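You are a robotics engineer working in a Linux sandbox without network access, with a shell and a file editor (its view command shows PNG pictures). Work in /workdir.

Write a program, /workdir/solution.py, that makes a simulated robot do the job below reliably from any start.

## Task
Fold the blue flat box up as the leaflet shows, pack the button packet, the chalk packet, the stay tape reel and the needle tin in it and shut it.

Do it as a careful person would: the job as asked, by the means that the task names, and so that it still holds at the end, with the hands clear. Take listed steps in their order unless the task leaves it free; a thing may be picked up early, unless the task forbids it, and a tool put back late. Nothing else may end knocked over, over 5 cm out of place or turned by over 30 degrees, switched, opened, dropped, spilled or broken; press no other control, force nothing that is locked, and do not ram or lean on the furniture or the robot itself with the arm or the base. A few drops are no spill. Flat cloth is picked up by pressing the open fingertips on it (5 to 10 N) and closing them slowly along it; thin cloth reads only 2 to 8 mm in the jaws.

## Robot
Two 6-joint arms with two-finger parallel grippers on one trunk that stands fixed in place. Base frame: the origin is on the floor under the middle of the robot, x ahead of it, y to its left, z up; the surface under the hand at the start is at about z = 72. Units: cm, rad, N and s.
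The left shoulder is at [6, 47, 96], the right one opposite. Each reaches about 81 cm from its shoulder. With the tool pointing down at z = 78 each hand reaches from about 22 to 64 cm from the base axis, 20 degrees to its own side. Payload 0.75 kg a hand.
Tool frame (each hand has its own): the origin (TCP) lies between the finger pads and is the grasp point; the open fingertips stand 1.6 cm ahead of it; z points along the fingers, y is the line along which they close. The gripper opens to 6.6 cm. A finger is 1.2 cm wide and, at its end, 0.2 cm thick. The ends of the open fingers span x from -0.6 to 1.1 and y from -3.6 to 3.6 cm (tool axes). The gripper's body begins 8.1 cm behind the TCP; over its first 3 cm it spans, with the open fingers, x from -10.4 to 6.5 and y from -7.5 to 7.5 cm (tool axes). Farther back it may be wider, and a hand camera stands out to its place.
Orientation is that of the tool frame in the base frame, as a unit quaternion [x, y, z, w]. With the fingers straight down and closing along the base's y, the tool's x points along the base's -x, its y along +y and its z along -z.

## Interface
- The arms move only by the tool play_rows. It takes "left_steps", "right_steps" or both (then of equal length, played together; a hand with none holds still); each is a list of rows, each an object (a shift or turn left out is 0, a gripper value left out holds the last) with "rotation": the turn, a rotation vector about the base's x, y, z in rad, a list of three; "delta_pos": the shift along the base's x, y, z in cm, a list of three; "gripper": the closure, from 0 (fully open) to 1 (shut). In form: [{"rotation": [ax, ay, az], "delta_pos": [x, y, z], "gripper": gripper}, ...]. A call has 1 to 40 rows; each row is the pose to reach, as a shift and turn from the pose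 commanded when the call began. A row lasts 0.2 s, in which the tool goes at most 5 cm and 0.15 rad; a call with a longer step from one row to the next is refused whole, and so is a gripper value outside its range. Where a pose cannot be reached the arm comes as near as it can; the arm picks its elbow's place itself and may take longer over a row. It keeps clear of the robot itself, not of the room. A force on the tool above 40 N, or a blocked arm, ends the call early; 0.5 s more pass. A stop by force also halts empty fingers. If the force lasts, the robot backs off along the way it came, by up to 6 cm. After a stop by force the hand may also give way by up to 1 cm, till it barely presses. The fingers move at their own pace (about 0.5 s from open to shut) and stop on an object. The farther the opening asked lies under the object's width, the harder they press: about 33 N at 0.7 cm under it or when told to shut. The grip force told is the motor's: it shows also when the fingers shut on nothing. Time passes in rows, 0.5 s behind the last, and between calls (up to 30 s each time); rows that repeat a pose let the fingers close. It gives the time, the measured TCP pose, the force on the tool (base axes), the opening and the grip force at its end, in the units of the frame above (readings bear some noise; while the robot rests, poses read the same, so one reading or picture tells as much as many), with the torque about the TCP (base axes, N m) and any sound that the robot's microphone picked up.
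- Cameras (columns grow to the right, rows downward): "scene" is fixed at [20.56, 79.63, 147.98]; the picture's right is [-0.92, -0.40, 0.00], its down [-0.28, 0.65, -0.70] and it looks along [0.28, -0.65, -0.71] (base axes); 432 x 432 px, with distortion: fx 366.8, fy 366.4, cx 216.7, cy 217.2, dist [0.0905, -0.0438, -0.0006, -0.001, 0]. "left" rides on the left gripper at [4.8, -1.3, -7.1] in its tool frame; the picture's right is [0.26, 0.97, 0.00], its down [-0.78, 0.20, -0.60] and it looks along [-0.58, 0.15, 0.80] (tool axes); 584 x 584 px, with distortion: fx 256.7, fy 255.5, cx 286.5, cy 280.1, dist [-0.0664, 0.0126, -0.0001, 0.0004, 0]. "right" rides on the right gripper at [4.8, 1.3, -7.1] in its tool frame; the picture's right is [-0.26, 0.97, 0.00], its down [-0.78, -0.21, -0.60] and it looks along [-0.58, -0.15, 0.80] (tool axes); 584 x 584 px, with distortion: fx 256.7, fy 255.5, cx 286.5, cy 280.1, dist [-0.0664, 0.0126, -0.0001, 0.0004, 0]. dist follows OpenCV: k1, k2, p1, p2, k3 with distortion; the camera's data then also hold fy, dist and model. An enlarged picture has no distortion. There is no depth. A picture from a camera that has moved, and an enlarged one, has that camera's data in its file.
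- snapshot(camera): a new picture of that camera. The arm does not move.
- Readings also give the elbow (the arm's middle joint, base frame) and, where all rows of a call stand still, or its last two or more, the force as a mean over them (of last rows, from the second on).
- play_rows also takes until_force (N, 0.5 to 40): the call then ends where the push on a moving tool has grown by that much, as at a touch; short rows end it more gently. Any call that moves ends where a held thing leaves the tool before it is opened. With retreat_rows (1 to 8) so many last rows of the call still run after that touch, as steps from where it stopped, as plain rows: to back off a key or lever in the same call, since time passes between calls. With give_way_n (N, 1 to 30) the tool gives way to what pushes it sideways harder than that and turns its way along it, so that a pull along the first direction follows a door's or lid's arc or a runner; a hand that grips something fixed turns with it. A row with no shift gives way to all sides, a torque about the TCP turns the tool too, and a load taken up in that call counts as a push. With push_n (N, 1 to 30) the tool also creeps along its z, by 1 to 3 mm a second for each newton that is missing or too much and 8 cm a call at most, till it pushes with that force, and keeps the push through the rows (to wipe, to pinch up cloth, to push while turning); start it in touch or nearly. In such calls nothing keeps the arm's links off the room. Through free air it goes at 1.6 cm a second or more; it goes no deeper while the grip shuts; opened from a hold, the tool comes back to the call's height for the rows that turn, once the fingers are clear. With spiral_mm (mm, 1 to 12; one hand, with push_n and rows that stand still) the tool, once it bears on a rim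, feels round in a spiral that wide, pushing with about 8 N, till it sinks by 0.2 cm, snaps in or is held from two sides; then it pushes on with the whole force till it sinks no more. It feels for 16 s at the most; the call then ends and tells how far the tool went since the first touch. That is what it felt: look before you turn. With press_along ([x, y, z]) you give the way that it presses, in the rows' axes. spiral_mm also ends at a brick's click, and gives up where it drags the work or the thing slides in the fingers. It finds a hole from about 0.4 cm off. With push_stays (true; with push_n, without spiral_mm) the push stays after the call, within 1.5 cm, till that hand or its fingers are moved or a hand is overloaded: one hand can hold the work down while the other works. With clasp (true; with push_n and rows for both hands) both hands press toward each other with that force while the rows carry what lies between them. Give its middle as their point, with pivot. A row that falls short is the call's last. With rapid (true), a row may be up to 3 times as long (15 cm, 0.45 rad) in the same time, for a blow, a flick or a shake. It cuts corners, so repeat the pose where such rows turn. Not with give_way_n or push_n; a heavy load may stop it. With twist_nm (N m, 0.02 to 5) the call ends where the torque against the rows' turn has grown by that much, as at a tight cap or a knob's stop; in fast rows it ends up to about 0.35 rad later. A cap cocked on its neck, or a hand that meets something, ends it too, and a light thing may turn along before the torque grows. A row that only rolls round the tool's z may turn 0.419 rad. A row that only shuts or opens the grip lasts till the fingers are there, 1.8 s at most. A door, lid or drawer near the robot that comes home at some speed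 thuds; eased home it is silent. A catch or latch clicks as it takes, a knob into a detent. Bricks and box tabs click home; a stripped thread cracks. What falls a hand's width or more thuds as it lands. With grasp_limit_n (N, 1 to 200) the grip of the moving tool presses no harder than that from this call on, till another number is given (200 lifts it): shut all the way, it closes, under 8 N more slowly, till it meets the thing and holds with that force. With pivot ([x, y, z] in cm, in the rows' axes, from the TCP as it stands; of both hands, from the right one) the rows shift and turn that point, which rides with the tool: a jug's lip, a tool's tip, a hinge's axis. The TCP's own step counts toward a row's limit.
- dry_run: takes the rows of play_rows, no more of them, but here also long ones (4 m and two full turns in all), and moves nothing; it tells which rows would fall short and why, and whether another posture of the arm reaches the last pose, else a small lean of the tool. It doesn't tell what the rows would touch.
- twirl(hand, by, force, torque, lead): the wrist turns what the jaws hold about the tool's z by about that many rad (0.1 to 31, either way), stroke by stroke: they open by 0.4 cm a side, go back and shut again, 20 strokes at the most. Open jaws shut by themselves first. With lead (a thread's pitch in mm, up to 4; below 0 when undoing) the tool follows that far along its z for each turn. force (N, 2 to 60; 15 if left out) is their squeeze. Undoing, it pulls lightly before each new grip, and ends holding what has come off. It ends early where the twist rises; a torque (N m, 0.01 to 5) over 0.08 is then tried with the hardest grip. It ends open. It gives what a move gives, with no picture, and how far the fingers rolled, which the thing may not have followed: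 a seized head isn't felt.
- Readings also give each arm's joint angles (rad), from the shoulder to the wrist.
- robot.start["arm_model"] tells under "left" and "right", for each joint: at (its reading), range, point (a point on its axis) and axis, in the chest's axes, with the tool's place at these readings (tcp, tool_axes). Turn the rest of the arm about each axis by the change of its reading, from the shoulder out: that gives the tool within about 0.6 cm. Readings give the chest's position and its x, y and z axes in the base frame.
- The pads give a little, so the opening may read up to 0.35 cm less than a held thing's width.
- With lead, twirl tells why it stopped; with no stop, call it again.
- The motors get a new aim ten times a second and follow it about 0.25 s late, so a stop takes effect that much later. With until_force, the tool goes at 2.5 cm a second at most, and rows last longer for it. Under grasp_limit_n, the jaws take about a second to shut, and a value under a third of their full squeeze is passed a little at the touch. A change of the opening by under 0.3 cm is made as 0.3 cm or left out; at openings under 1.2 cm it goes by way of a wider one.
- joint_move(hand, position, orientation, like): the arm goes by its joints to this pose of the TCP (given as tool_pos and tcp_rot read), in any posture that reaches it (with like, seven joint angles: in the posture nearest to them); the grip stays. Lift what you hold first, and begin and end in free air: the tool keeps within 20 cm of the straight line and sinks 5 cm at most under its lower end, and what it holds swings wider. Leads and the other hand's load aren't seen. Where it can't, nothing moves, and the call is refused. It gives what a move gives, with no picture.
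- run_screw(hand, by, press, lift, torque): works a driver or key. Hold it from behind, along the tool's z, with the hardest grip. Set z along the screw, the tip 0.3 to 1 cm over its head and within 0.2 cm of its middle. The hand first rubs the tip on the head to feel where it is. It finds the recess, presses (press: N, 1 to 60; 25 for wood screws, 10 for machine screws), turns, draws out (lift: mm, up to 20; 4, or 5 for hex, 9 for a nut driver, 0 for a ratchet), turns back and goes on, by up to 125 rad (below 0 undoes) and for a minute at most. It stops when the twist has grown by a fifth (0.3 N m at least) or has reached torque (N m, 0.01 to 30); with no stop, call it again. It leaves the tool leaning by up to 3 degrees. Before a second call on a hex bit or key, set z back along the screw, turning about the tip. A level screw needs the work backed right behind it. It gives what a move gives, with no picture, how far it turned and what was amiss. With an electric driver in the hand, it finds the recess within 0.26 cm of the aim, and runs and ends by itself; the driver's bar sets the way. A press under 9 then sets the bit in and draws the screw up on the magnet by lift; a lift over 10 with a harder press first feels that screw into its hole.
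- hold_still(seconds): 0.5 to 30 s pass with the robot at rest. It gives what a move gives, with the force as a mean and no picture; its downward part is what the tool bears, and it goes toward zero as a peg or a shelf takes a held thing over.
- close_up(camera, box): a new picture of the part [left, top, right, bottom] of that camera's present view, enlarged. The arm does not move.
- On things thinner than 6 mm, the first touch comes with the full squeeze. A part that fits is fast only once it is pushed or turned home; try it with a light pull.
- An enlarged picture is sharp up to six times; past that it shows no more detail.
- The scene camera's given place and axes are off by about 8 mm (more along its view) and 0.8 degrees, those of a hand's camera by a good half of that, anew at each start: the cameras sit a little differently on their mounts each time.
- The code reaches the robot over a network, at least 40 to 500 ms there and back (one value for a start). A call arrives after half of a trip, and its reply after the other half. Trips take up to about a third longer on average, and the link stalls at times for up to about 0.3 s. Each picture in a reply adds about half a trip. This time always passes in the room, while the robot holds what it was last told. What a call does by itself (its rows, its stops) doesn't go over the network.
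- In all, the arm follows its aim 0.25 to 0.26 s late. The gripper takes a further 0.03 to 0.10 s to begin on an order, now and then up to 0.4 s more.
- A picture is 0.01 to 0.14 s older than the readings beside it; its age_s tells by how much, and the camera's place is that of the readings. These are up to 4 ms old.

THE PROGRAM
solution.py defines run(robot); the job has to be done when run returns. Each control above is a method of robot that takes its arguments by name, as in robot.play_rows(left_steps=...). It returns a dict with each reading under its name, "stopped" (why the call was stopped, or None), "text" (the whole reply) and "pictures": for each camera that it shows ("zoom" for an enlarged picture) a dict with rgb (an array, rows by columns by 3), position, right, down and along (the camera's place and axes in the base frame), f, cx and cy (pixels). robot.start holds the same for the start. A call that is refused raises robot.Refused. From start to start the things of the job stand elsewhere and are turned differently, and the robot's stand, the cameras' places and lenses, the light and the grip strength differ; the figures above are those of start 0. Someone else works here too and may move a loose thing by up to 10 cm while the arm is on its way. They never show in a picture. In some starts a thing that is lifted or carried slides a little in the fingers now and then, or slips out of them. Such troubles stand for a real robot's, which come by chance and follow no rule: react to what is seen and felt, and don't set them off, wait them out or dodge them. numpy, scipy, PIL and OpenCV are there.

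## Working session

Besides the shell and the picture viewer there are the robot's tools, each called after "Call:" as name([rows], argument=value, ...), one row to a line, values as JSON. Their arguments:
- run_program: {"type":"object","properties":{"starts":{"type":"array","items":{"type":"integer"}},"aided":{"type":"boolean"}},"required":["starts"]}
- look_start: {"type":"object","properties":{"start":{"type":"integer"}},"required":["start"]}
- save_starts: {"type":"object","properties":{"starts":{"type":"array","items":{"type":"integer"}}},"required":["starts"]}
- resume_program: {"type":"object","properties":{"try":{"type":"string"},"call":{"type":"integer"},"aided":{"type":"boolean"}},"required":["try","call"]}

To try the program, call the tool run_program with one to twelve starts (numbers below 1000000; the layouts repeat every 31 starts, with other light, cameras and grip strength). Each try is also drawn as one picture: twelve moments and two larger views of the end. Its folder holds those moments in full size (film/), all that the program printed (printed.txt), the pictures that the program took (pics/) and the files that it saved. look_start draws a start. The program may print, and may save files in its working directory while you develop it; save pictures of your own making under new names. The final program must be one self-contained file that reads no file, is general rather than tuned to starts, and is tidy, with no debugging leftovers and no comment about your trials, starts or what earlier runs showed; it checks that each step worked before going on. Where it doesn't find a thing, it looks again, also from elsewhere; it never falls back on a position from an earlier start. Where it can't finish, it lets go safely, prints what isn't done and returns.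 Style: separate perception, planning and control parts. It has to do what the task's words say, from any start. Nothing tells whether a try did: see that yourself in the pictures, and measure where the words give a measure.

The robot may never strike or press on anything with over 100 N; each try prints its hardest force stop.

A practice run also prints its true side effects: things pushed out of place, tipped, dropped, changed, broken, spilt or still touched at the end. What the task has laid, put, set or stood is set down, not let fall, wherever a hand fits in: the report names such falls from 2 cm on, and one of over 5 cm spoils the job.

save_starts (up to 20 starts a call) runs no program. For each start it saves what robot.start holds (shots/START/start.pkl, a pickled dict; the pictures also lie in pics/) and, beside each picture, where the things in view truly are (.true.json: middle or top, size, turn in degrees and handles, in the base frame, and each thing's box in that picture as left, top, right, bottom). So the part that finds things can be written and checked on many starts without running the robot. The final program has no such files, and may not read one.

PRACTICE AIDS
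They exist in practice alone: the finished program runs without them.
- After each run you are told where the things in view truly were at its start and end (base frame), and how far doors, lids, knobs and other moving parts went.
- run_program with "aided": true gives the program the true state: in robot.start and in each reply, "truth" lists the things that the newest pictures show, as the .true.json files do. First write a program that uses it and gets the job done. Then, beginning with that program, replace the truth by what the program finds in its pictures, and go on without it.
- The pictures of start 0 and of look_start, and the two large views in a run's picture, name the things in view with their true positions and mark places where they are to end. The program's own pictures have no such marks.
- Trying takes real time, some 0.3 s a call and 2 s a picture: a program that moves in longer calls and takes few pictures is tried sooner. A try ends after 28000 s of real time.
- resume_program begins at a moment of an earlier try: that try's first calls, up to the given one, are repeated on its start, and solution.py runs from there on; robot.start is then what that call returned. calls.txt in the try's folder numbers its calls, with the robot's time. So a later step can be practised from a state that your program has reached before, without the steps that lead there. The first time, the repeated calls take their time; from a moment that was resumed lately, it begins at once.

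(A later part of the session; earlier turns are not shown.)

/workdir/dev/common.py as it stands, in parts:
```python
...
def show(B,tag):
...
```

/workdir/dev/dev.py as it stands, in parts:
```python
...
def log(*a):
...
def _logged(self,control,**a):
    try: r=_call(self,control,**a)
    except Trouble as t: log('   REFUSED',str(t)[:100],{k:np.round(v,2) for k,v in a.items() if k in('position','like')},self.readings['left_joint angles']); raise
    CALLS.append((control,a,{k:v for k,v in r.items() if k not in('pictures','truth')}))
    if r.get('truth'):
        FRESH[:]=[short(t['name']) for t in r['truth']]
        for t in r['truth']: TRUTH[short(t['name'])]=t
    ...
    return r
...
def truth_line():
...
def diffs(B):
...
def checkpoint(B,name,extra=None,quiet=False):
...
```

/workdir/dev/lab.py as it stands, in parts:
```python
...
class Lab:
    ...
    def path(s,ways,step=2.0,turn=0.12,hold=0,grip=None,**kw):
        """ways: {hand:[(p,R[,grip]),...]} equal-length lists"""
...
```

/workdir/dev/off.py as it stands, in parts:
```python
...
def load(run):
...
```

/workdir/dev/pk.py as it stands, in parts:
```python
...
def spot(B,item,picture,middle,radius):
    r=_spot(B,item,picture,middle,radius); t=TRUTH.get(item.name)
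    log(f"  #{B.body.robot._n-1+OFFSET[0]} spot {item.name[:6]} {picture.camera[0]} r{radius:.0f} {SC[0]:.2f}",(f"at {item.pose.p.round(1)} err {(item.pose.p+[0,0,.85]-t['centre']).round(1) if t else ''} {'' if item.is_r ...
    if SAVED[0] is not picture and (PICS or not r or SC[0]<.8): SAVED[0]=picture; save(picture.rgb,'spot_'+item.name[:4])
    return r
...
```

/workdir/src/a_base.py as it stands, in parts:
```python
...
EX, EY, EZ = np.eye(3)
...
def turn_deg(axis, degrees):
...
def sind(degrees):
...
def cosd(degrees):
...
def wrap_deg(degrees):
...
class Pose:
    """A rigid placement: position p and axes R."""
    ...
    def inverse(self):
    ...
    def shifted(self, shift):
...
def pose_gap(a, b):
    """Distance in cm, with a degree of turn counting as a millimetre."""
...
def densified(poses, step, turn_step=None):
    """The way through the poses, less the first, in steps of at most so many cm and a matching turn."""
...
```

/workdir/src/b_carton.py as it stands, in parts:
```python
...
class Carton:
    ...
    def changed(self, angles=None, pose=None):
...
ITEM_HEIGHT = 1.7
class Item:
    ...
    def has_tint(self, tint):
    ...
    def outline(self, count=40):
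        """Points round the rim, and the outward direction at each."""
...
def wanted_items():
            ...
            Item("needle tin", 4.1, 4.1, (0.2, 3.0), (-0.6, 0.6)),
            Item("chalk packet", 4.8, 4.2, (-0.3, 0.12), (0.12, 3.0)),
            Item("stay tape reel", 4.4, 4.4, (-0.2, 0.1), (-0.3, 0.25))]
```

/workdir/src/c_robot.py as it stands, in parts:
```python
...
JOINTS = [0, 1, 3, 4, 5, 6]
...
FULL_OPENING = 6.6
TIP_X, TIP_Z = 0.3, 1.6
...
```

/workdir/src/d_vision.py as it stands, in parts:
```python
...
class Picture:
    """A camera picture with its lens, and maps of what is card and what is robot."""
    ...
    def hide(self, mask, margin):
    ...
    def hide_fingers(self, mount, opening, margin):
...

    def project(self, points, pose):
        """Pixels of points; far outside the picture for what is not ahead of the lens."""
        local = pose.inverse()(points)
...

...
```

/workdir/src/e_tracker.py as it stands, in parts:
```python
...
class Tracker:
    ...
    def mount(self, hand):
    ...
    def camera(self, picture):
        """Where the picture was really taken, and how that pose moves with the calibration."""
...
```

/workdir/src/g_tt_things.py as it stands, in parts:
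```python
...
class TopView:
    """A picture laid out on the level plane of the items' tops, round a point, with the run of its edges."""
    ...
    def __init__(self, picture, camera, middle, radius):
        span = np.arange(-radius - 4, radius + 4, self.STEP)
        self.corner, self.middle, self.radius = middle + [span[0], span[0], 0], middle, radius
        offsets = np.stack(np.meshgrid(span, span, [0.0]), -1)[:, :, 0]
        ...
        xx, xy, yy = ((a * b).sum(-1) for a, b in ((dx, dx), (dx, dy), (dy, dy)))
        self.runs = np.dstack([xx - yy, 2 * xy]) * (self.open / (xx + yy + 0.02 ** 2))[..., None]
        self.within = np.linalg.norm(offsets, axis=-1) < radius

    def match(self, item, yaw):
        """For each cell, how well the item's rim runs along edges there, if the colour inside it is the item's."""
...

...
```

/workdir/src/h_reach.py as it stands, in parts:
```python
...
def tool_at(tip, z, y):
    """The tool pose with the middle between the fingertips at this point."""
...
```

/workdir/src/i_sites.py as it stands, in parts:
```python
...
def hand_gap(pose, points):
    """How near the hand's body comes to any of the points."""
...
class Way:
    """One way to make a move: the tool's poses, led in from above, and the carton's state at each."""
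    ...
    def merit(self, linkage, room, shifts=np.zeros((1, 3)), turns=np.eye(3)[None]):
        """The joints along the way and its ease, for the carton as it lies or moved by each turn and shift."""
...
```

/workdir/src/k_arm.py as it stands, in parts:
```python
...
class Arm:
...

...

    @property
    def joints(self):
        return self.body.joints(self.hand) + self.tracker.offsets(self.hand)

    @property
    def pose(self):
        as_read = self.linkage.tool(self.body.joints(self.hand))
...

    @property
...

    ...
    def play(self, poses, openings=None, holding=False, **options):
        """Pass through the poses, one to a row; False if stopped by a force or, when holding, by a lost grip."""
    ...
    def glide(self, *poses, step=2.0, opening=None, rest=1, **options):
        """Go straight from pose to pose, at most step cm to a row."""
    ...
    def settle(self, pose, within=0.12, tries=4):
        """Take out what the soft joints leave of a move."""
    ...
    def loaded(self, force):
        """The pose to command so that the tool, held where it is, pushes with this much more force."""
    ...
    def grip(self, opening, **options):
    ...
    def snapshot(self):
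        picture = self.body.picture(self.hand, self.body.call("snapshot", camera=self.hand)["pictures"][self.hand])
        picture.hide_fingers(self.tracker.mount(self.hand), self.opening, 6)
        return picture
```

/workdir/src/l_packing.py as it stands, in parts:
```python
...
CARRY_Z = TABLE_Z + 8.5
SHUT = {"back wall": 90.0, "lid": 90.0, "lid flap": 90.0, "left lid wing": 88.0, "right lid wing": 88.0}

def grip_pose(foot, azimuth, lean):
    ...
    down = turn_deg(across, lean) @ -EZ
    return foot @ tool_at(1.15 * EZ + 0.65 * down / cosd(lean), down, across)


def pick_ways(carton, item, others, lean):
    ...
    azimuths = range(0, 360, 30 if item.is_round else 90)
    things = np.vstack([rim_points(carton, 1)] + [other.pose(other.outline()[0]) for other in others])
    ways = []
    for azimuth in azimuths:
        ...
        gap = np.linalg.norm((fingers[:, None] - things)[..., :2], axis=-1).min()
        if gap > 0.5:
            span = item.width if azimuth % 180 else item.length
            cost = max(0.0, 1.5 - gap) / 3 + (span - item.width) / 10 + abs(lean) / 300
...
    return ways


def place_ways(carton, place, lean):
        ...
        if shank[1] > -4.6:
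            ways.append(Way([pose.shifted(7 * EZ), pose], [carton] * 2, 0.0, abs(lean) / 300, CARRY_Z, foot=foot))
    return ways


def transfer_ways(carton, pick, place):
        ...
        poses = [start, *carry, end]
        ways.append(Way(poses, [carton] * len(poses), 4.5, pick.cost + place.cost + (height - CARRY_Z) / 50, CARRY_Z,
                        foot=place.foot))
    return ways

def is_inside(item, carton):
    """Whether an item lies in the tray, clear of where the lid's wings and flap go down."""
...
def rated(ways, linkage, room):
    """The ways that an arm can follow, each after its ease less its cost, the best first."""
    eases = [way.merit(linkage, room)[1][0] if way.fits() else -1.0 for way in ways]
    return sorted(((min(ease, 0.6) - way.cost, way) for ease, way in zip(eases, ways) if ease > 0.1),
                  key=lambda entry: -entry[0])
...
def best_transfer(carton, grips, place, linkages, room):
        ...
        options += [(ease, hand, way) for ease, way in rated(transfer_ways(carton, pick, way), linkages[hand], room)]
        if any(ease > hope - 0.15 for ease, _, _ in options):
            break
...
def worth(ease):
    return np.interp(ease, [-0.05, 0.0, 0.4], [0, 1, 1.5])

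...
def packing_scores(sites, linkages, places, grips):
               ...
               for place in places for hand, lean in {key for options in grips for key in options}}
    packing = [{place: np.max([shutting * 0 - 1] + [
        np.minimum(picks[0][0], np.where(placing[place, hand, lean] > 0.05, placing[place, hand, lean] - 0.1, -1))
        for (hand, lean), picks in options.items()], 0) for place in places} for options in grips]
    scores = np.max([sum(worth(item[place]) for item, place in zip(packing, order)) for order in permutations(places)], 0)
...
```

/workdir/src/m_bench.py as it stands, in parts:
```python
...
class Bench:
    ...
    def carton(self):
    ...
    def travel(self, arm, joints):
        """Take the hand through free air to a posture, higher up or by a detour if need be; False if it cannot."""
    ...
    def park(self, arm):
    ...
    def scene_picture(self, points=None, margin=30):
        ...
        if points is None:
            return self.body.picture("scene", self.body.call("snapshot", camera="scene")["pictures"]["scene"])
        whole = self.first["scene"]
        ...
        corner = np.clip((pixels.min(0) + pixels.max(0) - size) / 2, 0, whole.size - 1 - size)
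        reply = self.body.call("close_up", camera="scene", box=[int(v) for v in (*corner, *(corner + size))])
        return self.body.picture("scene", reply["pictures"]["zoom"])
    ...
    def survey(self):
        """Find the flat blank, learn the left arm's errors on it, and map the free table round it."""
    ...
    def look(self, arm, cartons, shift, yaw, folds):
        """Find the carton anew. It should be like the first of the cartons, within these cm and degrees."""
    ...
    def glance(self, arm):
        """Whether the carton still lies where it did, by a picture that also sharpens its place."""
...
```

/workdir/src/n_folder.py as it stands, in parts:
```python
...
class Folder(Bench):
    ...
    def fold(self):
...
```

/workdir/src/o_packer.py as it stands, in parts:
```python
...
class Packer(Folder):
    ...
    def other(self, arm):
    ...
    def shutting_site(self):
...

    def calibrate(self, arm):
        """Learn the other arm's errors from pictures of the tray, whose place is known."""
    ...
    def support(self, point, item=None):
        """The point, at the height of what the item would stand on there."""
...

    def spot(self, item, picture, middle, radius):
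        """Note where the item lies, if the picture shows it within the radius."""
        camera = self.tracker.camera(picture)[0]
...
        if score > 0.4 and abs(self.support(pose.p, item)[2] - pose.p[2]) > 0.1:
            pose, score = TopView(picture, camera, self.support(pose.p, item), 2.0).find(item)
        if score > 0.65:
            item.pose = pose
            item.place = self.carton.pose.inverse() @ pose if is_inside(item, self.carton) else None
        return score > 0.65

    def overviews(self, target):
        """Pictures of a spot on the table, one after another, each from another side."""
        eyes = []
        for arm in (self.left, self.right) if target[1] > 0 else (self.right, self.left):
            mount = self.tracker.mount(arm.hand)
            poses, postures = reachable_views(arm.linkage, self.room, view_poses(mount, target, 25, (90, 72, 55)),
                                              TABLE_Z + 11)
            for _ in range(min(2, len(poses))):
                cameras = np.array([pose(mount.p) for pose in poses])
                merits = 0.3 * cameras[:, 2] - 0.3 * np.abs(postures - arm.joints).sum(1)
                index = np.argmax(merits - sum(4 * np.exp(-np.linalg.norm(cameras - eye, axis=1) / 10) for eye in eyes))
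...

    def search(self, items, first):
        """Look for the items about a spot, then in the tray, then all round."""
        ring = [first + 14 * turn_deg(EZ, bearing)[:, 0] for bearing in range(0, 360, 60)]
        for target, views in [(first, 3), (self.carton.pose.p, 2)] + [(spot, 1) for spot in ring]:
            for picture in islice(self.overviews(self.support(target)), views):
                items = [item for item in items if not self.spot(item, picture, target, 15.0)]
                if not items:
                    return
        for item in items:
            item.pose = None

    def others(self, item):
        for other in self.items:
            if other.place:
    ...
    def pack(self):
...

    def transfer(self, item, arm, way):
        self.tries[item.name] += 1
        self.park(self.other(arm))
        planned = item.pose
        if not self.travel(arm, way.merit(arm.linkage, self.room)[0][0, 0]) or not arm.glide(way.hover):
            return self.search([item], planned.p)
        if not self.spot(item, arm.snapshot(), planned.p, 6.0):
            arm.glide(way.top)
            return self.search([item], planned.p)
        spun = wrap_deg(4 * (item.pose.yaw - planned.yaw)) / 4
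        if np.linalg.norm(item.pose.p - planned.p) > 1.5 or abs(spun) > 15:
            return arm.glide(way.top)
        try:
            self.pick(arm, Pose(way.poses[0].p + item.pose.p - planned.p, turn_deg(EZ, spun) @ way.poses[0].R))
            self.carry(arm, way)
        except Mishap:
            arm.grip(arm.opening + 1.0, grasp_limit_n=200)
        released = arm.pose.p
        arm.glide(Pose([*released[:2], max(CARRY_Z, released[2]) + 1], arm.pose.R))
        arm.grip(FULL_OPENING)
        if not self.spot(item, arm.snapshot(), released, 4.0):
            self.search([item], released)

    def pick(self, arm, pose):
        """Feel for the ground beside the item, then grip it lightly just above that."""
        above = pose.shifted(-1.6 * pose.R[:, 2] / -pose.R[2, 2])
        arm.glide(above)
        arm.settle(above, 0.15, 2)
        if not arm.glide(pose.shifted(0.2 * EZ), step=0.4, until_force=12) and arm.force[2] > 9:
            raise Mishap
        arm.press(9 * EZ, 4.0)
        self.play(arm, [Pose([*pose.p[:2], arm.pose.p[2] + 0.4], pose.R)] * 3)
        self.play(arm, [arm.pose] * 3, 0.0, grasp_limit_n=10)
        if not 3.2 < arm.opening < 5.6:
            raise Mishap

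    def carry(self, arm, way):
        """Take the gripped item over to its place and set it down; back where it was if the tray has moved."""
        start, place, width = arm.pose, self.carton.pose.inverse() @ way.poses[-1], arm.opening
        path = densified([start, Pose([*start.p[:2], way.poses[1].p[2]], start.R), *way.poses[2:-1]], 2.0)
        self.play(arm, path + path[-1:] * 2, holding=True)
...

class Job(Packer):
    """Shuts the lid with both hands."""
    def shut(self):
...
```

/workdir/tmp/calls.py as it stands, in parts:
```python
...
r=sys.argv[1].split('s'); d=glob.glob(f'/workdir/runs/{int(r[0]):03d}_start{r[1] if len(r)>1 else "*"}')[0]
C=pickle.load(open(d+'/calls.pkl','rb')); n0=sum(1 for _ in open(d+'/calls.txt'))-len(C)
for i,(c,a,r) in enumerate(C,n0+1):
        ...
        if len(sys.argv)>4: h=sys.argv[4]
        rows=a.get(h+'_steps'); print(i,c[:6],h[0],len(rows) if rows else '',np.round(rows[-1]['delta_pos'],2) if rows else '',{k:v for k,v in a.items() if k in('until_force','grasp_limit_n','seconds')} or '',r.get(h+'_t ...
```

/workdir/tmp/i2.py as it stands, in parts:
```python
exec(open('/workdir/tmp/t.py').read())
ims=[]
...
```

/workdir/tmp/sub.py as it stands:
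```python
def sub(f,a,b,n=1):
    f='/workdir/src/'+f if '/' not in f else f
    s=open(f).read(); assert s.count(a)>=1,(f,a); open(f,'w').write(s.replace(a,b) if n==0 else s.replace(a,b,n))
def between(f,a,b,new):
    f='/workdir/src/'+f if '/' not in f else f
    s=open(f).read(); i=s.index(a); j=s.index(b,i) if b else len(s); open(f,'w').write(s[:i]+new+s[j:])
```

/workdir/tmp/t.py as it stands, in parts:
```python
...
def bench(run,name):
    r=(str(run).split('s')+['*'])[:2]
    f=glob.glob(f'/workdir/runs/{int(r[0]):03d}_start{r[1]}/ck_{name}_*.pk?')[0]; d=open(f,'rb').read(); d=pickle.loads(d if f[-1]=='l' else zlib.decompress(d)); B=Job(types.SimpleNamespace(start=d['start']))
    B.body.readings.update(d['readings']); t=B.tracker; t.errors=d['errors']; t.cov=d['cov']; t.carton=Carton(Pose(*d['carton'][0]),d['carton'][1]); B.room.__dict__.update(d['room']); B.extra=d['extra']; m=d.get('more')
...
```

```bash
cd /workdir; python3 - <<'EOF'
exec(open('/workdir/tmp/sub.py').read())
between('g_tt_things.py','    def match(self',None,'''    def stencil(self, points, weights):
        half = int(3.5 / self.STEP)
        kernel = np.zeros((2 * half + 1, 2 * half + 1), np.float32)
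        np.add.at(kernel, tuple(np.int32(points[:, 1::-1] / self.STEP + half + 0.5).T), weights / len(points))
        return kernel

    def match(self, item, yaw, coloured):
        """For each cell, how well the item's rim runs along edges there on all four sides, round the right colour."""
        points, normals = (a @ turn_deg(EZ, yaw).T for a in item.outline(120))
        doubled = np.array([normals[:, 0] ** 2 - normals[:, 1] ** 2, 2 * normals[:, 0] * normals[:, 1]])
        sides = [sum(cv2.filter2D(run, -1, self.stencil(points[side], weights[side]))
                     for run, weights in zip(self.runs, doubled)) for side in np.split(np.arange(120), 4)]
        share = cv2.filter2D(coloured, -1, self.stencil(points - 0.35 * normals, 1.0))
        return (0.6 * np.mean(sides, 0) + 0.4 * np.min(sides, 0)) * np.clip(share / 0.7, 0, 1) * self.within

    def find(self, item):
        """The item's likeliest pose, and a score up to 1. Where it is sought closely, glare may hide its colour."""
        def best_of(yaws):
            return max((*cv2.minMaxLoc(self.match(item, yaw, coloured))[1::2], yaw) for yaw in yaws)

        coloured = (item.has_tint(self.tint) | (self.radius < 2.5)) * self.open
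        score, cell, yaw = best_of([0] if item.is_round else range(0, 180, 7))
        if not item.is_round:
            score, cell, yaw = best_of(yaw + np.arange(-3.0, 4.0, 1.5))
        return Pose(self.corner + [*np.array(cell) * self.STEP, 0], turn_deg(EZ, yaw)), score
''')
sub('g_tt_things.py','self.runs = np.dstack([xx - yy, 2 * xy]) * (self.open / (xx + yy + 0.02 ** 2))[..., None]','self.runs = np.array([xx - yy, 2 * xy]) * self.open / (xx + yy + 0.015 ** 2)')
sub('g_tt_things.py','self.corner, self.middle, self.radius = middle + [span[0], span[0], 0], middle, radius','self.corner, self.radius = middle + [span[0], span[0], 0], radius')
sub('b_carton.py','(-0.3, 0.12), (0.12, 3.0)','(-0.3, 0.12), (-0.1, 3.0)')
EOF
cat > tmp/i3.py <<'EOF'
exec(open('/workdir/tmp/t.py').read())
import os
def pictures(run,ck,nums=None):
    B=bench(run,ck); r=run.split('s'); d=glob.glob(f'/workdir/runs/{int(r[0]):03d}_start{r[1]}')[0]; C=pickle.load(open(d+'/calls.pkl','rb')); R={}; n0=sum(1 for _ in open(d+'/calls.txt'))-len(C)
    for i,(c,a,rep) in enumerate(C,n0+1):
        R.update(rep)
        if c in('snapshot','close_up') and (nums is None or i in nums):
            cam=a['camera']; f=glob.glob(f"{d}/pics/{i:03d}_*.png")
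            if not f: continue
            data=json.load(open(f[0][:-3]+'json')); data['rgb']=cv2.imread(f[0])[...,::-1].copy()
            p=Picture(cam,data,None if cam=='scene' else np.array(R[cam+'_joint angles'])[JOINTS])
            if cam!='scene': p.hide_fingers(B.tracker.mount(cam),R[cam+'_grip_width'],6)
            yield i,B,p
if __name__=='__main__':
  for i,B,p in pictures('59s45','t12',[22,47,52,80,84,88,94,104,108,113,117,119,130,152,168,173,197,202]):
    V=TopView(p,B.tracker.camera(p)[0],np.array([33.5,-4,72.8]) if not 79<i<100 else np.array([37,30,72.3]),15); print(i,p.camera[0],' | '.join(f'{it.name[:4]} {s:.2f} {P.p[:2].round(1)}' for it in B.items for P,s in [V.find(it)]))
EOF
ls runs/059_start45/pics | head -8; python3 tmp/i3.py; python3 tmp/i2.py | sed 's/ t[-0-9., ]*|/ |/g' | cut -c1-150
```

```text
000_left.json
000_left.png
000_right.json
000_right.png
000_scene.json
000_scene.png
003_scene.json
003_scene.png
108 r butt -0.00 [ 14.5 -23. ] | need 0.01 [39.9  7.8] | chal 0.26 [19.5 -3.7] | stay 0.25 [28.5  2.4]
117 r butt -0.00 [ 14.5 -23. ] | need 0.00 [39.5  7.8] | chal 0.08 [38.   7.4] | stay 0.06 [35.7  8.3]
119 r butt 0.28 [38.6 -0.1] | need 0.02 [39.6  9.5] | chal 0.23 [39.6  1. ] | stay 0.24 [36.9  6.9]
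130 r butt -0.00 [ 14.5 -23. ] | need 0.87 [39.5 -7.5] | chal 0.95 [29.4 -9. ] | stay 0.98 [28.7 -0.3]
168 l butt 0.77 [36.6  0.6] | need 0.93 [38.9 -6.9] | chal 0.88 [29.3 -8. ] | stay 0.96 [28.5  0.2]
 0 butt 0.89 (-1.3,-1.9,  0) | need 0.95 (-0.9,-1.5) | chal 0.92 (-0.7,-1.5,  0) | stay 0.97 (-0.7,-1.8) t-0.03, 0.06 3.4
 1 butt 0.97 ( 1.6,-2.5,  4) | need 0.97 ( 1.2,-2.1) | chal 0.75 ( 2.2,-1.9,  6) | stay 0.97 ( 2.3,-2.4) t-0.02, 0.05 3.4
 2 butt 0.97 ( 0.4,-1.0,  0) | need 0.98 ( 0.5,-0.5) | chal 0.88 ( 1.1,-0.3, -2) | stay 0.97 ( 0.9,-0.8) t-0.00, 0.01 3.3
 3 butt 0.97 (-0.8, 0.6, -6) | need 0.97 (-1.5,-0.3) | chal 0.91 (-2.3, 0.5, -7) | stay 0.99 (-1.6, 1.1) t 0.04,-0.03 3.3
 4 butt 0.07 (-0.6,-1.5, 86) | need 0.99 (-0.6,-0.6) | chal 0.93 (-0.5,-0.9, -2) | stay 0.95 (-0.8,-0.8) t-0.07, 0.07 3.4
 5 butt 0.98 ( 1.0, 0.0, -6) | need 0.98 ( 0.4,-0.6) | chal 0.86 (-0.3,-0.1, -6) | stay 0.92 ( 0.4, 0.6) t-0.00, 0.00 3.4
 6 butt 0.00 (-11.3,-19.0, 62) | need 0.00 (-19.0,-22.8) | chal 0.00 (-22.8,-15.0, 62) | stay 0.00 (-15.0,-11.3) t 0.00, 0.00 3.4
 7 butt 0.98 (-0.1, 0.8, -0) | need 0.98 ( 0.2, 1.1) | chal 0.96 ( 0.1, 1.1,  1) | stay 0.99 ( 0.1, 0.8) t-0.02, 0.13 3.4
 8 butt 0.95 ( 0.0,-0.6,  0) | need 0.98 ( 0.4,-0.4) | chal 0.94 ( 0.7,-0.6, -2) | stay 0.98 ( 0.4,-0.8) t-0.03, 0.08 3.4
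 9 butt 0.93 (-2.0, 0.4, -2) | need 0.98 (-1.4, 0.3) | chal 0.82 (-1.7, 0.3, -2) | stay 0.94 (-2.0, 0.4) t 0.01, 0.01 3.5
10 butt 0.73 ( 1.2, 0.4,  4) | need 0.99 ( 1.0,-0.0) | chal 0.90 ( 0.4,-0.0,  4) | stay 0.33 ( 0.4, 0.1) t-0.02, 0.06 3.3
11 butt 0.98 (-2.3, 1.9, -4) | need 0.98 (-2.3, 1.3) | chal 0.80 (-3.1, 1.3, -5) | stay 0.98 (-2.9, 1.9) t-0.02, 0.05 3.5
12 butt 0.98 (-0.0,-0.8,  2) | need 0.40 (-0.3,-0.5) | chal 0.96 ( 0.2,-0.2,  2) | stay 0.98 ( 0.2,-0.5) t-0.00, 0.01 3.5
13 butt 0.92 (-2.2, 0.3, -2) | need 0.96 (-2.4, 0.8) | chal 0.88 (-2.0, 0.7, -2) | stay 0.97 (-1.9, 0.4) t-0.02, 0.04 3.5
14 butt 0.98 (-0.9,-1.0,  1) | need 0.98 (-0.4,-1.1) | chal 0.96 (-0.5,-1.5,  4) | stay 0.98 (-0.7,-1.4) t 0.00, 0.01 3.4
15 butt 0.97 ( 0.5,-0.9,  2) | need 0.87 ( 0.7,-0.5) | chal 0.47 ( 9.3,-1.8,-46) | stay 0.47 ( 8.0,-10.3) t 0.10, 0.11 3.5
16 butt 0.97 ( 0.1,-0.2,  0) | need 0.98 ( 0.3,-0.3) | chal 0.94 ( 0.4,-0.5,  0) | stay 0.99 ( 0.2,-0.5) t 0.02,-0.02 3.2
17 butt 0.97 ( 0.2, 0.4, -2) | need 0.23 (-9.6, 6.5) | chal 0.78 (-0.1, 0.3, -4) | stay 0.98 ( 0.0, 0.6) t-0.00, 0.01 3.2
18 butt 0.45 ( 0.0, 0.6, -0) | need 0.98 (-0.1, 0.5) | chal 0.65 (-0.3, 0.3,  4) | stay 0.33 ( 3.6,-11.6) t 0.21, 0.12 3.3
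19 butt 0.95 (-0.7, 1.2,  0) | need 0.97 (-0.7, 1.4) | chal 0.86 (-0.5, 1.4,  0) | stay 0.98 (-0.5, 1.3) t 0.00, 0.03 3.3
```

```bash
cd /workdir; python3 - <<'EOF'
s=open('tmp/i3.py').read()
s=s.replace("""    for i,(c,a,rep) in""","""    files=iter(sorted((f for f in glob.glob(d+'/pics/*.png') if '/000_' not in f),key=lambda f:int(os.path.basename(f).split('_')[0])))
    for i,(c,a,rep) in""").replace("""        if c in('snapshot','close_up') and (nums is None or i in nums):
            cam=a['camera']; f=glob.glob(f"{d}/pics/{i:03d}_*.png")
            if not f: continue
""","""        if c in('snapshot','close_up'):
            cam=a['camera']; f=[next(files)]
            if nums is not None and i not in nums: continue
""")
open('tmp/i3.py','w').write(s)
EOF
ls runs/059_start45/pics | grep png | tr '\n' ' ' | cut -c1-600; python3 tmp/i3.py
```

```text
000_left.png 000_right.png 000_scene.png 003_scene.png 004_left.png 006_left.png 009_left.png 011_left.png 014_left.png 016_left.png 019_left.png 021_left.png 024_zoom.png 026_right.png 031_left.png 048_left.png 051_left.png 057_left.png 063_left.png 079_left.png 093_left.png 095_left.png 099_left.png 101_left.png 103_left.png 105_left.png 108_left.png 110_left.png 112_left.png 114_left.png 117_left.png 119_left.png 121_left.png 126_left.png 130_right.png 136_left.png 141_right.png 143_right.png 149_left.png 154_right.png 156_right.png 162_left.png 166_right.png 168_right.png 174_left.png 179_
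22 r butt 0.94 [38.9 -0.3] | need 0.83 [39.2 -8.5] | chal 0.91 [31.2 -9.3] | stay 0.72 [30.3 -0.9]
47 l butt 0.24 [40.2  0.5] | need 0.95 [40.7 -8.6] | chal 0.50 [31.9 -9.4] | stay 0.32 [31.7 -9.6]
52 l butt 0.20 [39.9 -2.7] | need 0.96 [40.5 -8.6] | chal 0.51 [39.9 -2.8] | stay 0.31 [35.9 -8.6]
80 l butt 0.00 [18. 11.] | need 0.50 [49.8 34.6] | chal 0.19 [22.9 33.4] | stay 0.21 [22.8 31.2]
84 l butt 0.00 [18. 11.] | need 0.39 [25.4 26.4] | chal 0.18 [24.5 22. ] | stay 0.18 [23.  31.5]
88 l butt -0.00 [18. 11.] | need 0.51 [28.9 40.2] | chal 0.12 [45.6 40.3] | stay 0.10 [45.7 39.4]
94 l butt 0.00 [18. 11.] | need 0.50 [28.4 41.1] | chal 0.14 [22.9 35.1] | stay 0.23 [22.2 32.2]
104 l butt 0.10 [30.6 -9. ] | need 0.52 [41. -8.] | chal 0.52 [29.6 -9.4] | stay 0.34 [30.2 -9.4]
108 r butt -0.00 [ 14.5 -23. ] | need 0.87 [39.5 -7.5] | chal 0.95 [29.4 -9. ] | stay 0.98 [28.7 -0.3]
113 l butt 0.07 [31.5 -8. ] | need 0.93 [40.4 -8.2] | chal 0.48 [39.8 -6.9] | stay 0.25 [29.4 -9.6]
117 r butt 0.69 [37.1  0.2] | need 0.73 [39.7 -7.8] | chal 0.94 [29.1 -9.2] | stay 0.98 [28.4 -0.4]
119 r butt 0.31 [37.2 -0.3] | need 0.93 [39.8 -8.1] | chal 0.97 [29.6 -9.6] | stay 0.98 [28.9 -0.9]
130 r butt 0.35 [37.2 -0.3] | need 0.94 [39.8 -8.1] | chal 0.97 [29.6 -9.6] | stay 0.98 [28.9 -0.8]
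152 r butt 0.35 [37.2 -0.3] | need 0.94 [39.8 -8.1] | chal 0.97 [29.6 -9.6] | stay 0.98 [28.9 -0.8]
168 l butt 0.77 [37.1  1.2] | need 0.36 [38.1 10. ] | chal 0.61 [28.9 -7.9] | stay 0.43 [30.2 -8. ]
173 l butt 0.92 [36.9  0.3] | need 0.95 [39.3 -7.6] | chal 0.56 [39.1 -8.1] | stay 0.98 [28.4 -0.2]
197 l butt 0.00 [ 14.5 -23. ] | need 0.20 [31.1 10.7] | chal 0.58 [28.1  1.7] | stay 0.98 [28.1  1.4]
202 l butt 0.12 [28.3 -7.9] | need 0.10 [26.1  6.6] | chal 0.66 [29.5 -8.2] | stay 0.98 [28.8  0.3]
```

```bash
cd /workdir; python3 - <<'EOF'
exec(open('/workdir/tmp/sub.py').read())
sub('g_tt_things.py','0.015 ** 2','0.018 ** 2')
sub('l_packing.py','''    return foot @ tool_at(1.15 * EZ + 0.65 * down / cosd(lean), down, across)''','''    return foot @ tool_at(1.15 * EZ + (0.7 - 0.5 * sind(abs(lean))) * down / cosd(lean), down, across)''')
sub('l_packing.py','''        if gap > 0.5:
            span = item.width if azimuth % 180 else item.length
            cost = max(0.0, 1.5 - gap) / 3 + (span - item.width) / 10 + abs(lean) / 300
            ways.append(Way([pose], [carton], 4.5, cost, CARRY_Z))''','''        if gap > 0.5 and hand_gap(pose, things) > 0.5:
            span = item.width if azimuth % 180 else item.length
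            cost = max(0.0, 1.5 - gap) / 3 + (span - item.width) / 10 + lean ** 2 / 7000
            ways.append(Way([pose], [carton], 0.0, cost, CARRY_Z))''')
sub('l_packing.py','[other.pose(other.outline()[0]) for other in others])\n    ways','[other.pose(other.outline()[0] + ITEM_HEIGHT * EZ) for other in others])\n    ways')
sub('l_packing.py','0.0, abs(lean) / 300, CARRY_Z, foot=foot)','0.0, 0.0, CARRY_Z, foot=foot)')
sub('l_packing.py','''4.5, pick.cost + place.cost + (height - CARRY_Z) / 50, CARRY_Z,
                        foot=place.foot))''','''0.0, pick.cost + (height - CARRY_Z) / 50, CARRY_Z, foot=place.foot))''')
sub('l_packing.py','''each after its ease less its cost, the best first."""''','''each after its ease as lessened by its cost, the best first."""''')
sub('l_packing.py','(min(ease, 0.6) - way.cost, way)','(min(ease, 0.6) * np.exp(-2 * way.cost), way)')
sub('l_packing.py','hope - 0.15','0.7 * hope')
sub('l_packing.py','[-0.05, 0.0, 0.4], [0, 1, 1.5]','[0.0, 0.04, 0.5], [0, 1, 1.6]')
sub('l_packing.py','''np.max([shutting * 0 - 1] + [
        np.minimum(picks[0][0], np.where(placing[place, hand, lean] > 0.05, placing[place, hand, lean] - 0.1, -1))
        for (hand, lean), picks in options.items()], 0) for place in places} for options in grips]''','''np.max([0 * shutting] + [np.minimum(picks[0][0], placing[place, hand, lean] - 0.12)
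                                                for (hand, lean), picks in options.items()], 0) for place in places}
               for options in grips]''')
sub('d_vision.py','''    def project(self, points, pose):''','''    def hide_load(self, mount):
        """Leave out where a thing between the fingertips may show."""
        mask = np.zeros(self.blue.shape, np.uint8)
        corners = [[x, y, z] for x in (-3.0, 3.5) for y in (-2.8, 2.8) for z in (-1.0, 3.5)]
        self.hide(cv2.fillConvexPoly(mask, cv2.convexHull(np.int32(self.project(corners, mount))), 1), 3)

    def project(self, points, pose):''')
sub('k_arm.py','''self.opening, 6)
        return picture''','''self.opening, 6)
        if self.is_holding:
            picture.hide_load(self.tracker.mount(self.hand))
        return picture''')
sub('k_arm.py','''    @property
    def force(self):''','''    @property
    def is_holding(self):
        return self.opening > 1.2 and self.body.readings[self.hand + "_grip_force"] > 3

    @property
    def force(self):''')
between('o_packer.py','    def spot(self','    def overviews','''    def spot(self, item, picture, middle, radius):
        """Note where the item lies, if the picture shows it within the radius."""
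        camera = self.tracker.camera(picture)[0]
        pose, score = TopView(picture, camera, self.support(middle, item), radius).find(item)
        if score > 0.4 and abs(self.support(pose.p, item)[2] - pose.p[2]) > 0.1:
            pose, score = TopView(picture, camera, self.support(pose.p, item), 3.0).find(item)
        found = score > (0.7 if radius > 2.5 else 0.6)
        if found:
            item.pose = pose
            item.place = self.carton.pose.inverse() @ pose if is_inside(item, self.carton) else None
        return found

    def spot_below(self, item, arm, middle):
        """Whether the hand's camera shows the item at or near the spot; else it is sought all round."""
        picture = arm.snapshot()
        if self.spot(item, picture, middle, 6.0) or self.spot(item, picture, middle, 2.0):
            return True
        self.search([item], middle)
        return False

''')
between('o_packer.py','    def search(self','    def others','''    def search(self, items, first):
        """Look for the items about a spot, then in the tray, on the board and all round."""
        spots = [first, self.carton.pose.p] + ([self.board.p] if self.board else [])
        ring = [middle + 16 * turn_deg(EZ, bearing)[:, 0] for middle in (first, spots[-1]) for bearing in range(0, 360, 72)]
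        for target, views in [(spot, 3) for spot in spots] + [(spot, 1) for spot in ring]:
            for picture in islice(self.overviews(self.support(target)), views):
                items = [item for item in items if not self.spot(item, picture, target, 15.0)]
                if not items:
                    return
        for item in items:
            item.pose = item.place = None

''')
between('o_packer.py','    def transfer(self','class Job','''    def transfer(self, item, arm, way):
        """Bring an item along the way, unless it is found to have moved, and see where it has got to."""
        self.tries[item.name] += 1
        self.park(self.other(arm))
        planned = item.pose
        if not self.travel(arm, way.merit(arm.linkage, self.room)[0][0, 0]) or not self.spot_below(item, arm, planned.p):
            return
        shift, spun = item.pose.p - planned.p, wrap_deg(4 * (item.pose.yaw - planned.yaw)) / 4
        if np.linalg.norm(shift) > 1.5 or abs(spun) > 15:
            return
        start = Pose(way.poses[0].p + shift, turn_deg(EZ, spun) @ way.poses[0].R)
        path = densified([start, Pose([*start.p[:2], way.poses[1].p[2]], start.R), *way.poses[2:-1]], 2.0)
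        place, undisturbed = self.carton.pose.inverse() @ way.poses[-1], True
        try:
            self.pick(arm, start.shifted(-0.4 * EZ * self.tries["missed", item.name]))
            self.play(arm, path + path[-1:] * 2, holding=True)
            if undisturbed := self.glance(arm):
                self.set_down(arm, self.carton.pose @ place)
        except Mishap:
            self.tries["missed", item.name] += arm.pose.p[2] < start.p[2] + 3
        if arm.is_holding:
            self.put_back(arm, path, start)
        released = arm.pose([TIP_X, 0, 1.0])
        arm.glide(arm.pose.shifted(EZ * max(0.5, CARRY_Z + 1 - arm.pose.p[2])), opening=arm.opening + 0.1, rest=0)
        arm.grip(FULL_OPENING, grasp_limit_n=200)
        self.spot_below(item, arm, released)
        if not undisturbed:
            self.look(arm, [self.carton], 5, 20, {})

    def lower(self, arm, pose):
        """Come straight down to a pose, the last part gently; False if something is in the way well above it."""
        above = pose.shifted(1.7 * EZ)
        if not arm.glide(Pose([*pose.p[:2], arm.pose.p[2]], pose.R), above, step=1.0, holding=arm.is_holding):
            return False
        arm.settle(above, 0.15, 2)
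        for _ in range(3):
            arm.glide(pose, step=0.35, until_force=9)
            if arm.force[2] > 5 or arm.pose.p[2] < pose.p[2] + 0.15:
                break
        return arm.pose.p[2] < pose.p[2] + 1.1

    def pick(self, arm, pose):
        """Grip an item lightly, with the fingertips just off the ground."""
        if not self.lower(arm, pose):
            raise Mishap
        if arm.force[2] > 4:
            arm.glide(arm.loaded(arm.force).shifted(0.6 * EZ))
        self.play(arm, [arm.pose] * 3, 0.0, grasp_limit_n=10)
        if not 3.2 < arm.opening < 5.6:
            arm.grip(FULL_OPENING, grasp_limit_n=200)
            raise Mishap

    def set_down(self, arm, pose):
        if not self.lower(arm, pose.shifted(-0.1 * EZ)):
            raise Mishap
        arm.play([arm.pose] * 3, arm.opening + 1.1, grasp_limit_n=200)

    def put_back(self, arm, path, start):
        back = path[np.argmin([pose_gap(arm.pose, pose) for pose in path])::-1]
        arm.glide(*[pose for pose in back if pose.p[2] > CARRY_Z - 0.1] or back[:1], holding=True)
        self.lower(arm, start)
        arm.play([arm.pose] * 3, FULL_OPENING, grasp_limit_n=200)


''')
sub('/workdir/dev/pk.py','SC[0]<.8','SC[0]<.75')
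EOF
(python3 tmp/p2.py 0 1 3 6 9 & python3 tmp/p2.py 11 13 14 17 18; wait)
cat > dev/x.py <<'EOF'
def experiment(B):
    global PICS,VERB
    if not globals().get('CK'): B.survey(); log(diffs(B))
    B.fold(); checkpoint(B,'folded')
    PICS=True
    try: B.pack()
    except Trouble as t: log('TROUBLE',t)
    except Exception: log(traceback.format_exc())
    B.shutting_site()
    if not B.tries['calibrate']: B.calibrate(B.right)
    B.park(B.right); B.park(B.left)
    checkpoint(B,'packed')
    B.shut()
    B.look(B.left,[B.carton.changed(SHUT)],1.5,8,{'lid':15,'back wall':8,'lid flap':10}); log(diffs(B)); log(truth_line())
EOF
./mk.py dev/pk.py,dev/x.py
```

```text
11 >(32,6,-2) cal  bu:r28 e0.27 z8  ne:r28 e0.57 z8  st:r28 e0.66 z8  ch:r15 e0.57 z8 | 38s
0 >(39,-4,-14) cal  bu:r28 e0.65 z8  ch:r15 e0.64 z8  st:r15 e0.79 z8  ne:r0 e0.69 z8 | 38s
1 >(33,4,-18) cal  ne:r28 e0.51 z8  st:r28 e0.59 z8  bu:r15 e0.66 z8  ch:r15 e0.67 z8 | 24s
13 >(32,10,-3) cal  ne:r28 e0.25 z8  ch:r28 e0.43 z8  bu:r28 e0.67 z8  st:l28 e0.61 z8 | 33s
3 >(33,14,-17) cal  ne:r28 e0.24 z8  ch:r28 e0.32 z8  st:l28 e0.45 z8  bu:l28 e0.66 z8 | 29s
14 >(35,20,-19)  ne:l28 e0.29 z8  ch:l28 e0.56 z8  bu:l15 e0.60 z8  st:l0 e0.60 z8 | 22s
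6 >(35,20,-15)  ch:l28 e0.12 z8  st:l28 e0.31 z8  ne:l15 e0.59 z8  bu:l15 e0.73 z8 | 23s
17 >(32,8,-7) cal  st:r28 e0.17 z8  ne:r28 e0.42 z8  bu:r28 e0.61 z8  ch:r15 e0.57 z8 | 24s
18 >(36,4,-4) cal  bu:r28 e0.17 z8  st:r28 e0.49 z8  ne:r28 e0.63 z8  ch:r15 e0.59 z8 | 20s
9 >(33,14,-12) cal  st:r28 e0.17 z8  bu:r28 e0.33 z8  ne:l28 e0.63 z8 >(31,14,-52) >(31,12,-52)  ch:r28 e0.17 z8 | >(35,16,-20) 76s
```

Call:
run_program(starts=[33,47], aided=true)

```text
start 33: the program ran to its end; ended at 2010 s after 974 calls; force stops 1, the hardest at 46 N; side effects: trim box right dust is still touched; trim box left dust is still touched; picture: runs/060_start33/film.png
truly, at the start (base frame, cm): blue flat box middle [41.8, 26.8, 72.1], turned -20.0 degrees; button packet middle [40.3, -6.9, 73.6], turned -167.0 degrees; blue flat box inside top [41.8, 26.9, 72.3], turned -20.0 degrees; chalk packet middle [33.9, -17.3, 73.6], turned -167.0 degrees; stay tape reel middle [31.9, -8.9, 73.6], turned -167.0 degrees; needle tin middle [42.3, -15.3, 73.6], turned -167.0 degrees; trimmings board middle [37.1, -12.1, 72.4], turned -167.0 degrees; blue flat box front wall middle [38.4, 17.6, 72.1], turned to -0.0 degrees (shut 90.0, open 0.0); blue flat box wall top middle [37.5, 15.0, 72.1], turned to -0.0 degrees (shut 90.0, open 0.0); blue flat box inner wall middle [36.6, 12.6, 72.1], turned to 0.0 degrees (shut 90.0, open 0.0); blue flat box left front ear middle [27.6, 21.3, 72.1], turned to -0.0 degrees (shut 90.0, open 0.0); blue flat box right front ear middle [49.2, 13.5, 72.1], turned to -0.0 degrees (shut 90.0, open 0.0); blue flat box left side middle [30.9, 30.7, 72.1], turned to 0.0 degrees (shut 90.0, open 0.0); blue flat box right side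 middle [52.6, 22.9, 72.1], turned to 0.0 degrees (shut 90.0, open 0.0); blue flat box back wall middle [45.1, 36.0, 72.1], turned to -0.0 degrees (shut 90.0, open 0.0); blue flat box left back ear middle [34.2, 39.8, 72.1], turned to 0.0 degrees (shut 90.0, open 0.0)
truly, at the end (base frame, cm): blue flat box middle [29.3, 6.8, 74.5], turned 4.0 degrees; button packet middle [32.3, 10.1, 76.4], turned -178.0 degrees; blue flat box inside top [29.3, 6.9, 74.7], turned 4.0 degrees; chalk packet middle [32.8, 4.9, 76.5], turned 90.0 degrees; stay tape reel middle [22.7, 4.3, 73.7], turned -176.0 degrees; needle tin middle [24.7, 10.6, 74.4], turned -166.0 degrees; blue flat box right lid wing middle [33.8, 12.4, 86.0], turned to 122.6 degrees (shut 90.0, open 0.0); blue flat box lid middle [26.2, 13.3, 84.4], turned to 58.1 degrees (shut 90.0, open 0.0); blue flat box right back ear middle [34.4, 14.2, 78.5], turned to 89.8 degrees (shut 90.0, open 0.0); blue flat box lid flap middle [24.6, 8.6, 91.5], turned to 20.6 degrees (shut 90.0, open 0.0); blue flat box right side middle [37.5, 7.4, 79.2], turned to 90.2 degrees (shut 90.0, open 0.0); blue flat box back wall middle [28.2, 15.3, 76.5], turned to 58.8 degrees (shut 90.0, open 0.0); blue flat box wall top middle [28.6, -0.4, 79.1], turned to 86.4 degrees (shut 90.0, open 0.0); blue flat box right front ear middle [35.2, 0.1, 78.4], turned to 89.6 degrees (shut 90.0, open 0.0); blue flat box inner wall middle [29.2, 0.0, 76.9], turned to 92.7 degrees (shut 90.0, open 0.0); blue flat box front wall middle [29.2, -0.7, 76.8], turned to 89.4 degrees (shut 90.0, open 0.0)
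truly, parts that move: blue flat box front wall turns from 90 (shut) to 0 (open) degrees: -0 at the start, -0 to 92.6 on the way, 89.4 at the end; blue flat box wall top turns from 90 (shut) to 0 (open) degrees: -0 at the start, -0 to 97.3 on the way, 86.4 at the end; blue flat box inner wall turns from 90 (shut) to 0 (open) degrees: 0 at the start, 0 to 106.1 on the way, 92.7 at the end; blue flat box left front ear turns from 90 (shut) to 0 (open) degrees: -0 at the start, -7.2 to 147.5 on the way, 89.6 at the end; blue flat box right front ear turns from 90 (shut) to 0 (open) degrees: -0 at the start, -12.7 to 151 on the way, 89.6 at the end; blue flat box left side turns from 90 (shut) to 0 (open) degrees: 0 at the start, 0 to 139.6 on the way, 89.1 at the end; blue flat box right side turns from 90 (shut) to 0 (open) degrees: 0 at the start, 0 to 142.2 on the way, 90.2 at the end; blue flat box back wall turns from 90 (shut) to 0 (open) degrees: -0 at the start, -1.2 to 90.5 on the way, 58.8 at the end

start 47: the program ran to its end; ended at 1436 s after 908 calls; force stops 2, the hardest at 51 N; side effects: none; picture: runs/060_start47/film.png
truly, at the start (base frame, cm): blue flat box middle [37.5, 11.4, 72.1], turned -20.0 degrees; button packet middle [40.2, -26.1, 73.6], turned 87.0 degrees; blue flat box inside top [37.6, 11.6, 72.3], turned -20.0 degrees; chalk packet middle [32.1, -17.1, 73.6], turned 87.0 degrees; stay tape reel middle [40.6, -17.6, 73.6], turned 87.0 degrees; needle tin middle [31.6, -25.7, 73.6], turned 87.0 degrees; trimmings board middle [36.1, -21.6, 72.4], turned 87.0 degrees; blue flat box front wall middle [34.2, 2.2, 72.1], turned to -0.0 degrees (shut 90.0, open 0.0); blue flat box wall top middle [33.3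, -0.3, 72.1], turned to -0.0 degrees (shut 90.0, open 0.0); blue flat box inner wall middle [32.4, -2.8, 72.1], turned to 0.0 degrees (shut 90.0, open 0.0); blue flat box left front ear middle [23.3, 5.9, 72.1], turned to -0.0 degrees (shut 90.0, open 0.0); blue flat box right front ear middle [44.9, -1.9, 72.1], turned to -0.0 degrees (shut 90.0, open 0.0); blue flat box left side middle [26.7, 15.3, 72.1], turned to 0.0 degrees (shut 90.0, open 0.0); blue flat box right side middle [48.4, 7.5, 72.1], turned to 0.0 degrees (shut 90.0, open 0.0); blue flat box back wall middle [40.8, 20.6, 72.1], turned to -0.0 degrees (shut 90.0, open 0.0); blue flat box left back ear middle [30.0, 24.5, 72.1], turned to 0.0 degrees (shut 90.0, open 0.0)
truly, at the end (base frame, cm): blue flat box middle [30.6, 51.0, 72.2], turned -160.0 degrees; button packet middle [40.2, -26.1, 73.6], turned 87.0 degrees; blue flat box inside top [30.7, 50.8, 72.3], turned -160.0 degrees; chalk packet middle [32.1, -17.1, 73.6], turned 87.0 degrees; stay tape reel middle [40.6, -17.6, 73.6], turned 87.0 degrees; needle tin middle [31.6, -25.7, 73.6], turned 87.0 degrees; blue flat box left back ear middle [39.3, 46.5, 74.7], turned to 87.0 degrees (shut 90.0, open 0.0); blue flat box left lid wing middle [47.0, 36.4, 72.2], turned to 0.5 degrees (shut 90.0, open 0.0); blue flat box left side middle [39.4, 54.2, 74.5], turned to 86.4 degrees (shut 90.0, open 0.0); blue flat box back wall middle [33.9, 41.8, 72.2], turned to -0.0 degrees (shut 90.0, open 0.0); blue flat box lid middle [37.1, 33.1, 72.2], turned to 0.0 degrees (shut 90.0, open 0.0); blue flat box right back ear middle [26.8, 41.9, 74.7], turned to 86.3 degrees (shut 90.0, open 0.0); blue flat box lid flap middle [40.0, 24.8, 72.2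], turned to 0.1 degrees (shut 90.0, open 0.0); blue flat box left front ear middle [34.2, 60.0, 74.7], turned to 86.1 degrees (shut 90.0, open 0.0); pressing cloth middle [54.4, 65.1, 74.4], its own corners [[53.4, 63.0, 73.7], [47.0, 75.5, 73.1], [50.7, 73.9, 75.0], [68.1, 54.9, 72.1]], 28% lying open; blue flat box inner wall middle [28.0, 58.2, 77.0], turned to 61.1 degrees (shut 90.0, open 0.0)
truly, parts that move: blue flat box front wall turns from 90 (shut) to 0 (open) degrees: -0 at the start, -0 to 94 on the way, 54.3 at the end; blue flat box wall top turns from 90 (shut) to 0 (open) degrees: -0 at the start, -0 to 104.8 on the way, 54.5 at the end; blue flat box inner wall turns from 90 (shut) to 0 (open) degrees: 0 at the start, 0 to 108.7 on the way, 61.1 at the end; blue flat box left front ear turns from 90 (shut) to 0 (open) degrees: -0 at the start, -9.1 to 147.4 on the way, 86.1 at the end; blue flat box right front ear turns from 90 (shut) to 0 (open) degrees: -0 at the start, -8 to 148.6 on the way, 86.2 at the end; blue flat box left side turns from 90 (shut) to 0 (open) degrees: 0 at the start, 0 to 140.5 on the way, 86.4 at the end; blue flat box right side turns from 90 (shut) to 0 (open) degrees: 0 at the start, 0 to 140 on the way, 86.3 at the end; blue flat box back wall turns from 90 (shut) to 0 (open) degrees: -0 at the start, -1.3 to 1.2 on the way, -0 at the end
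```

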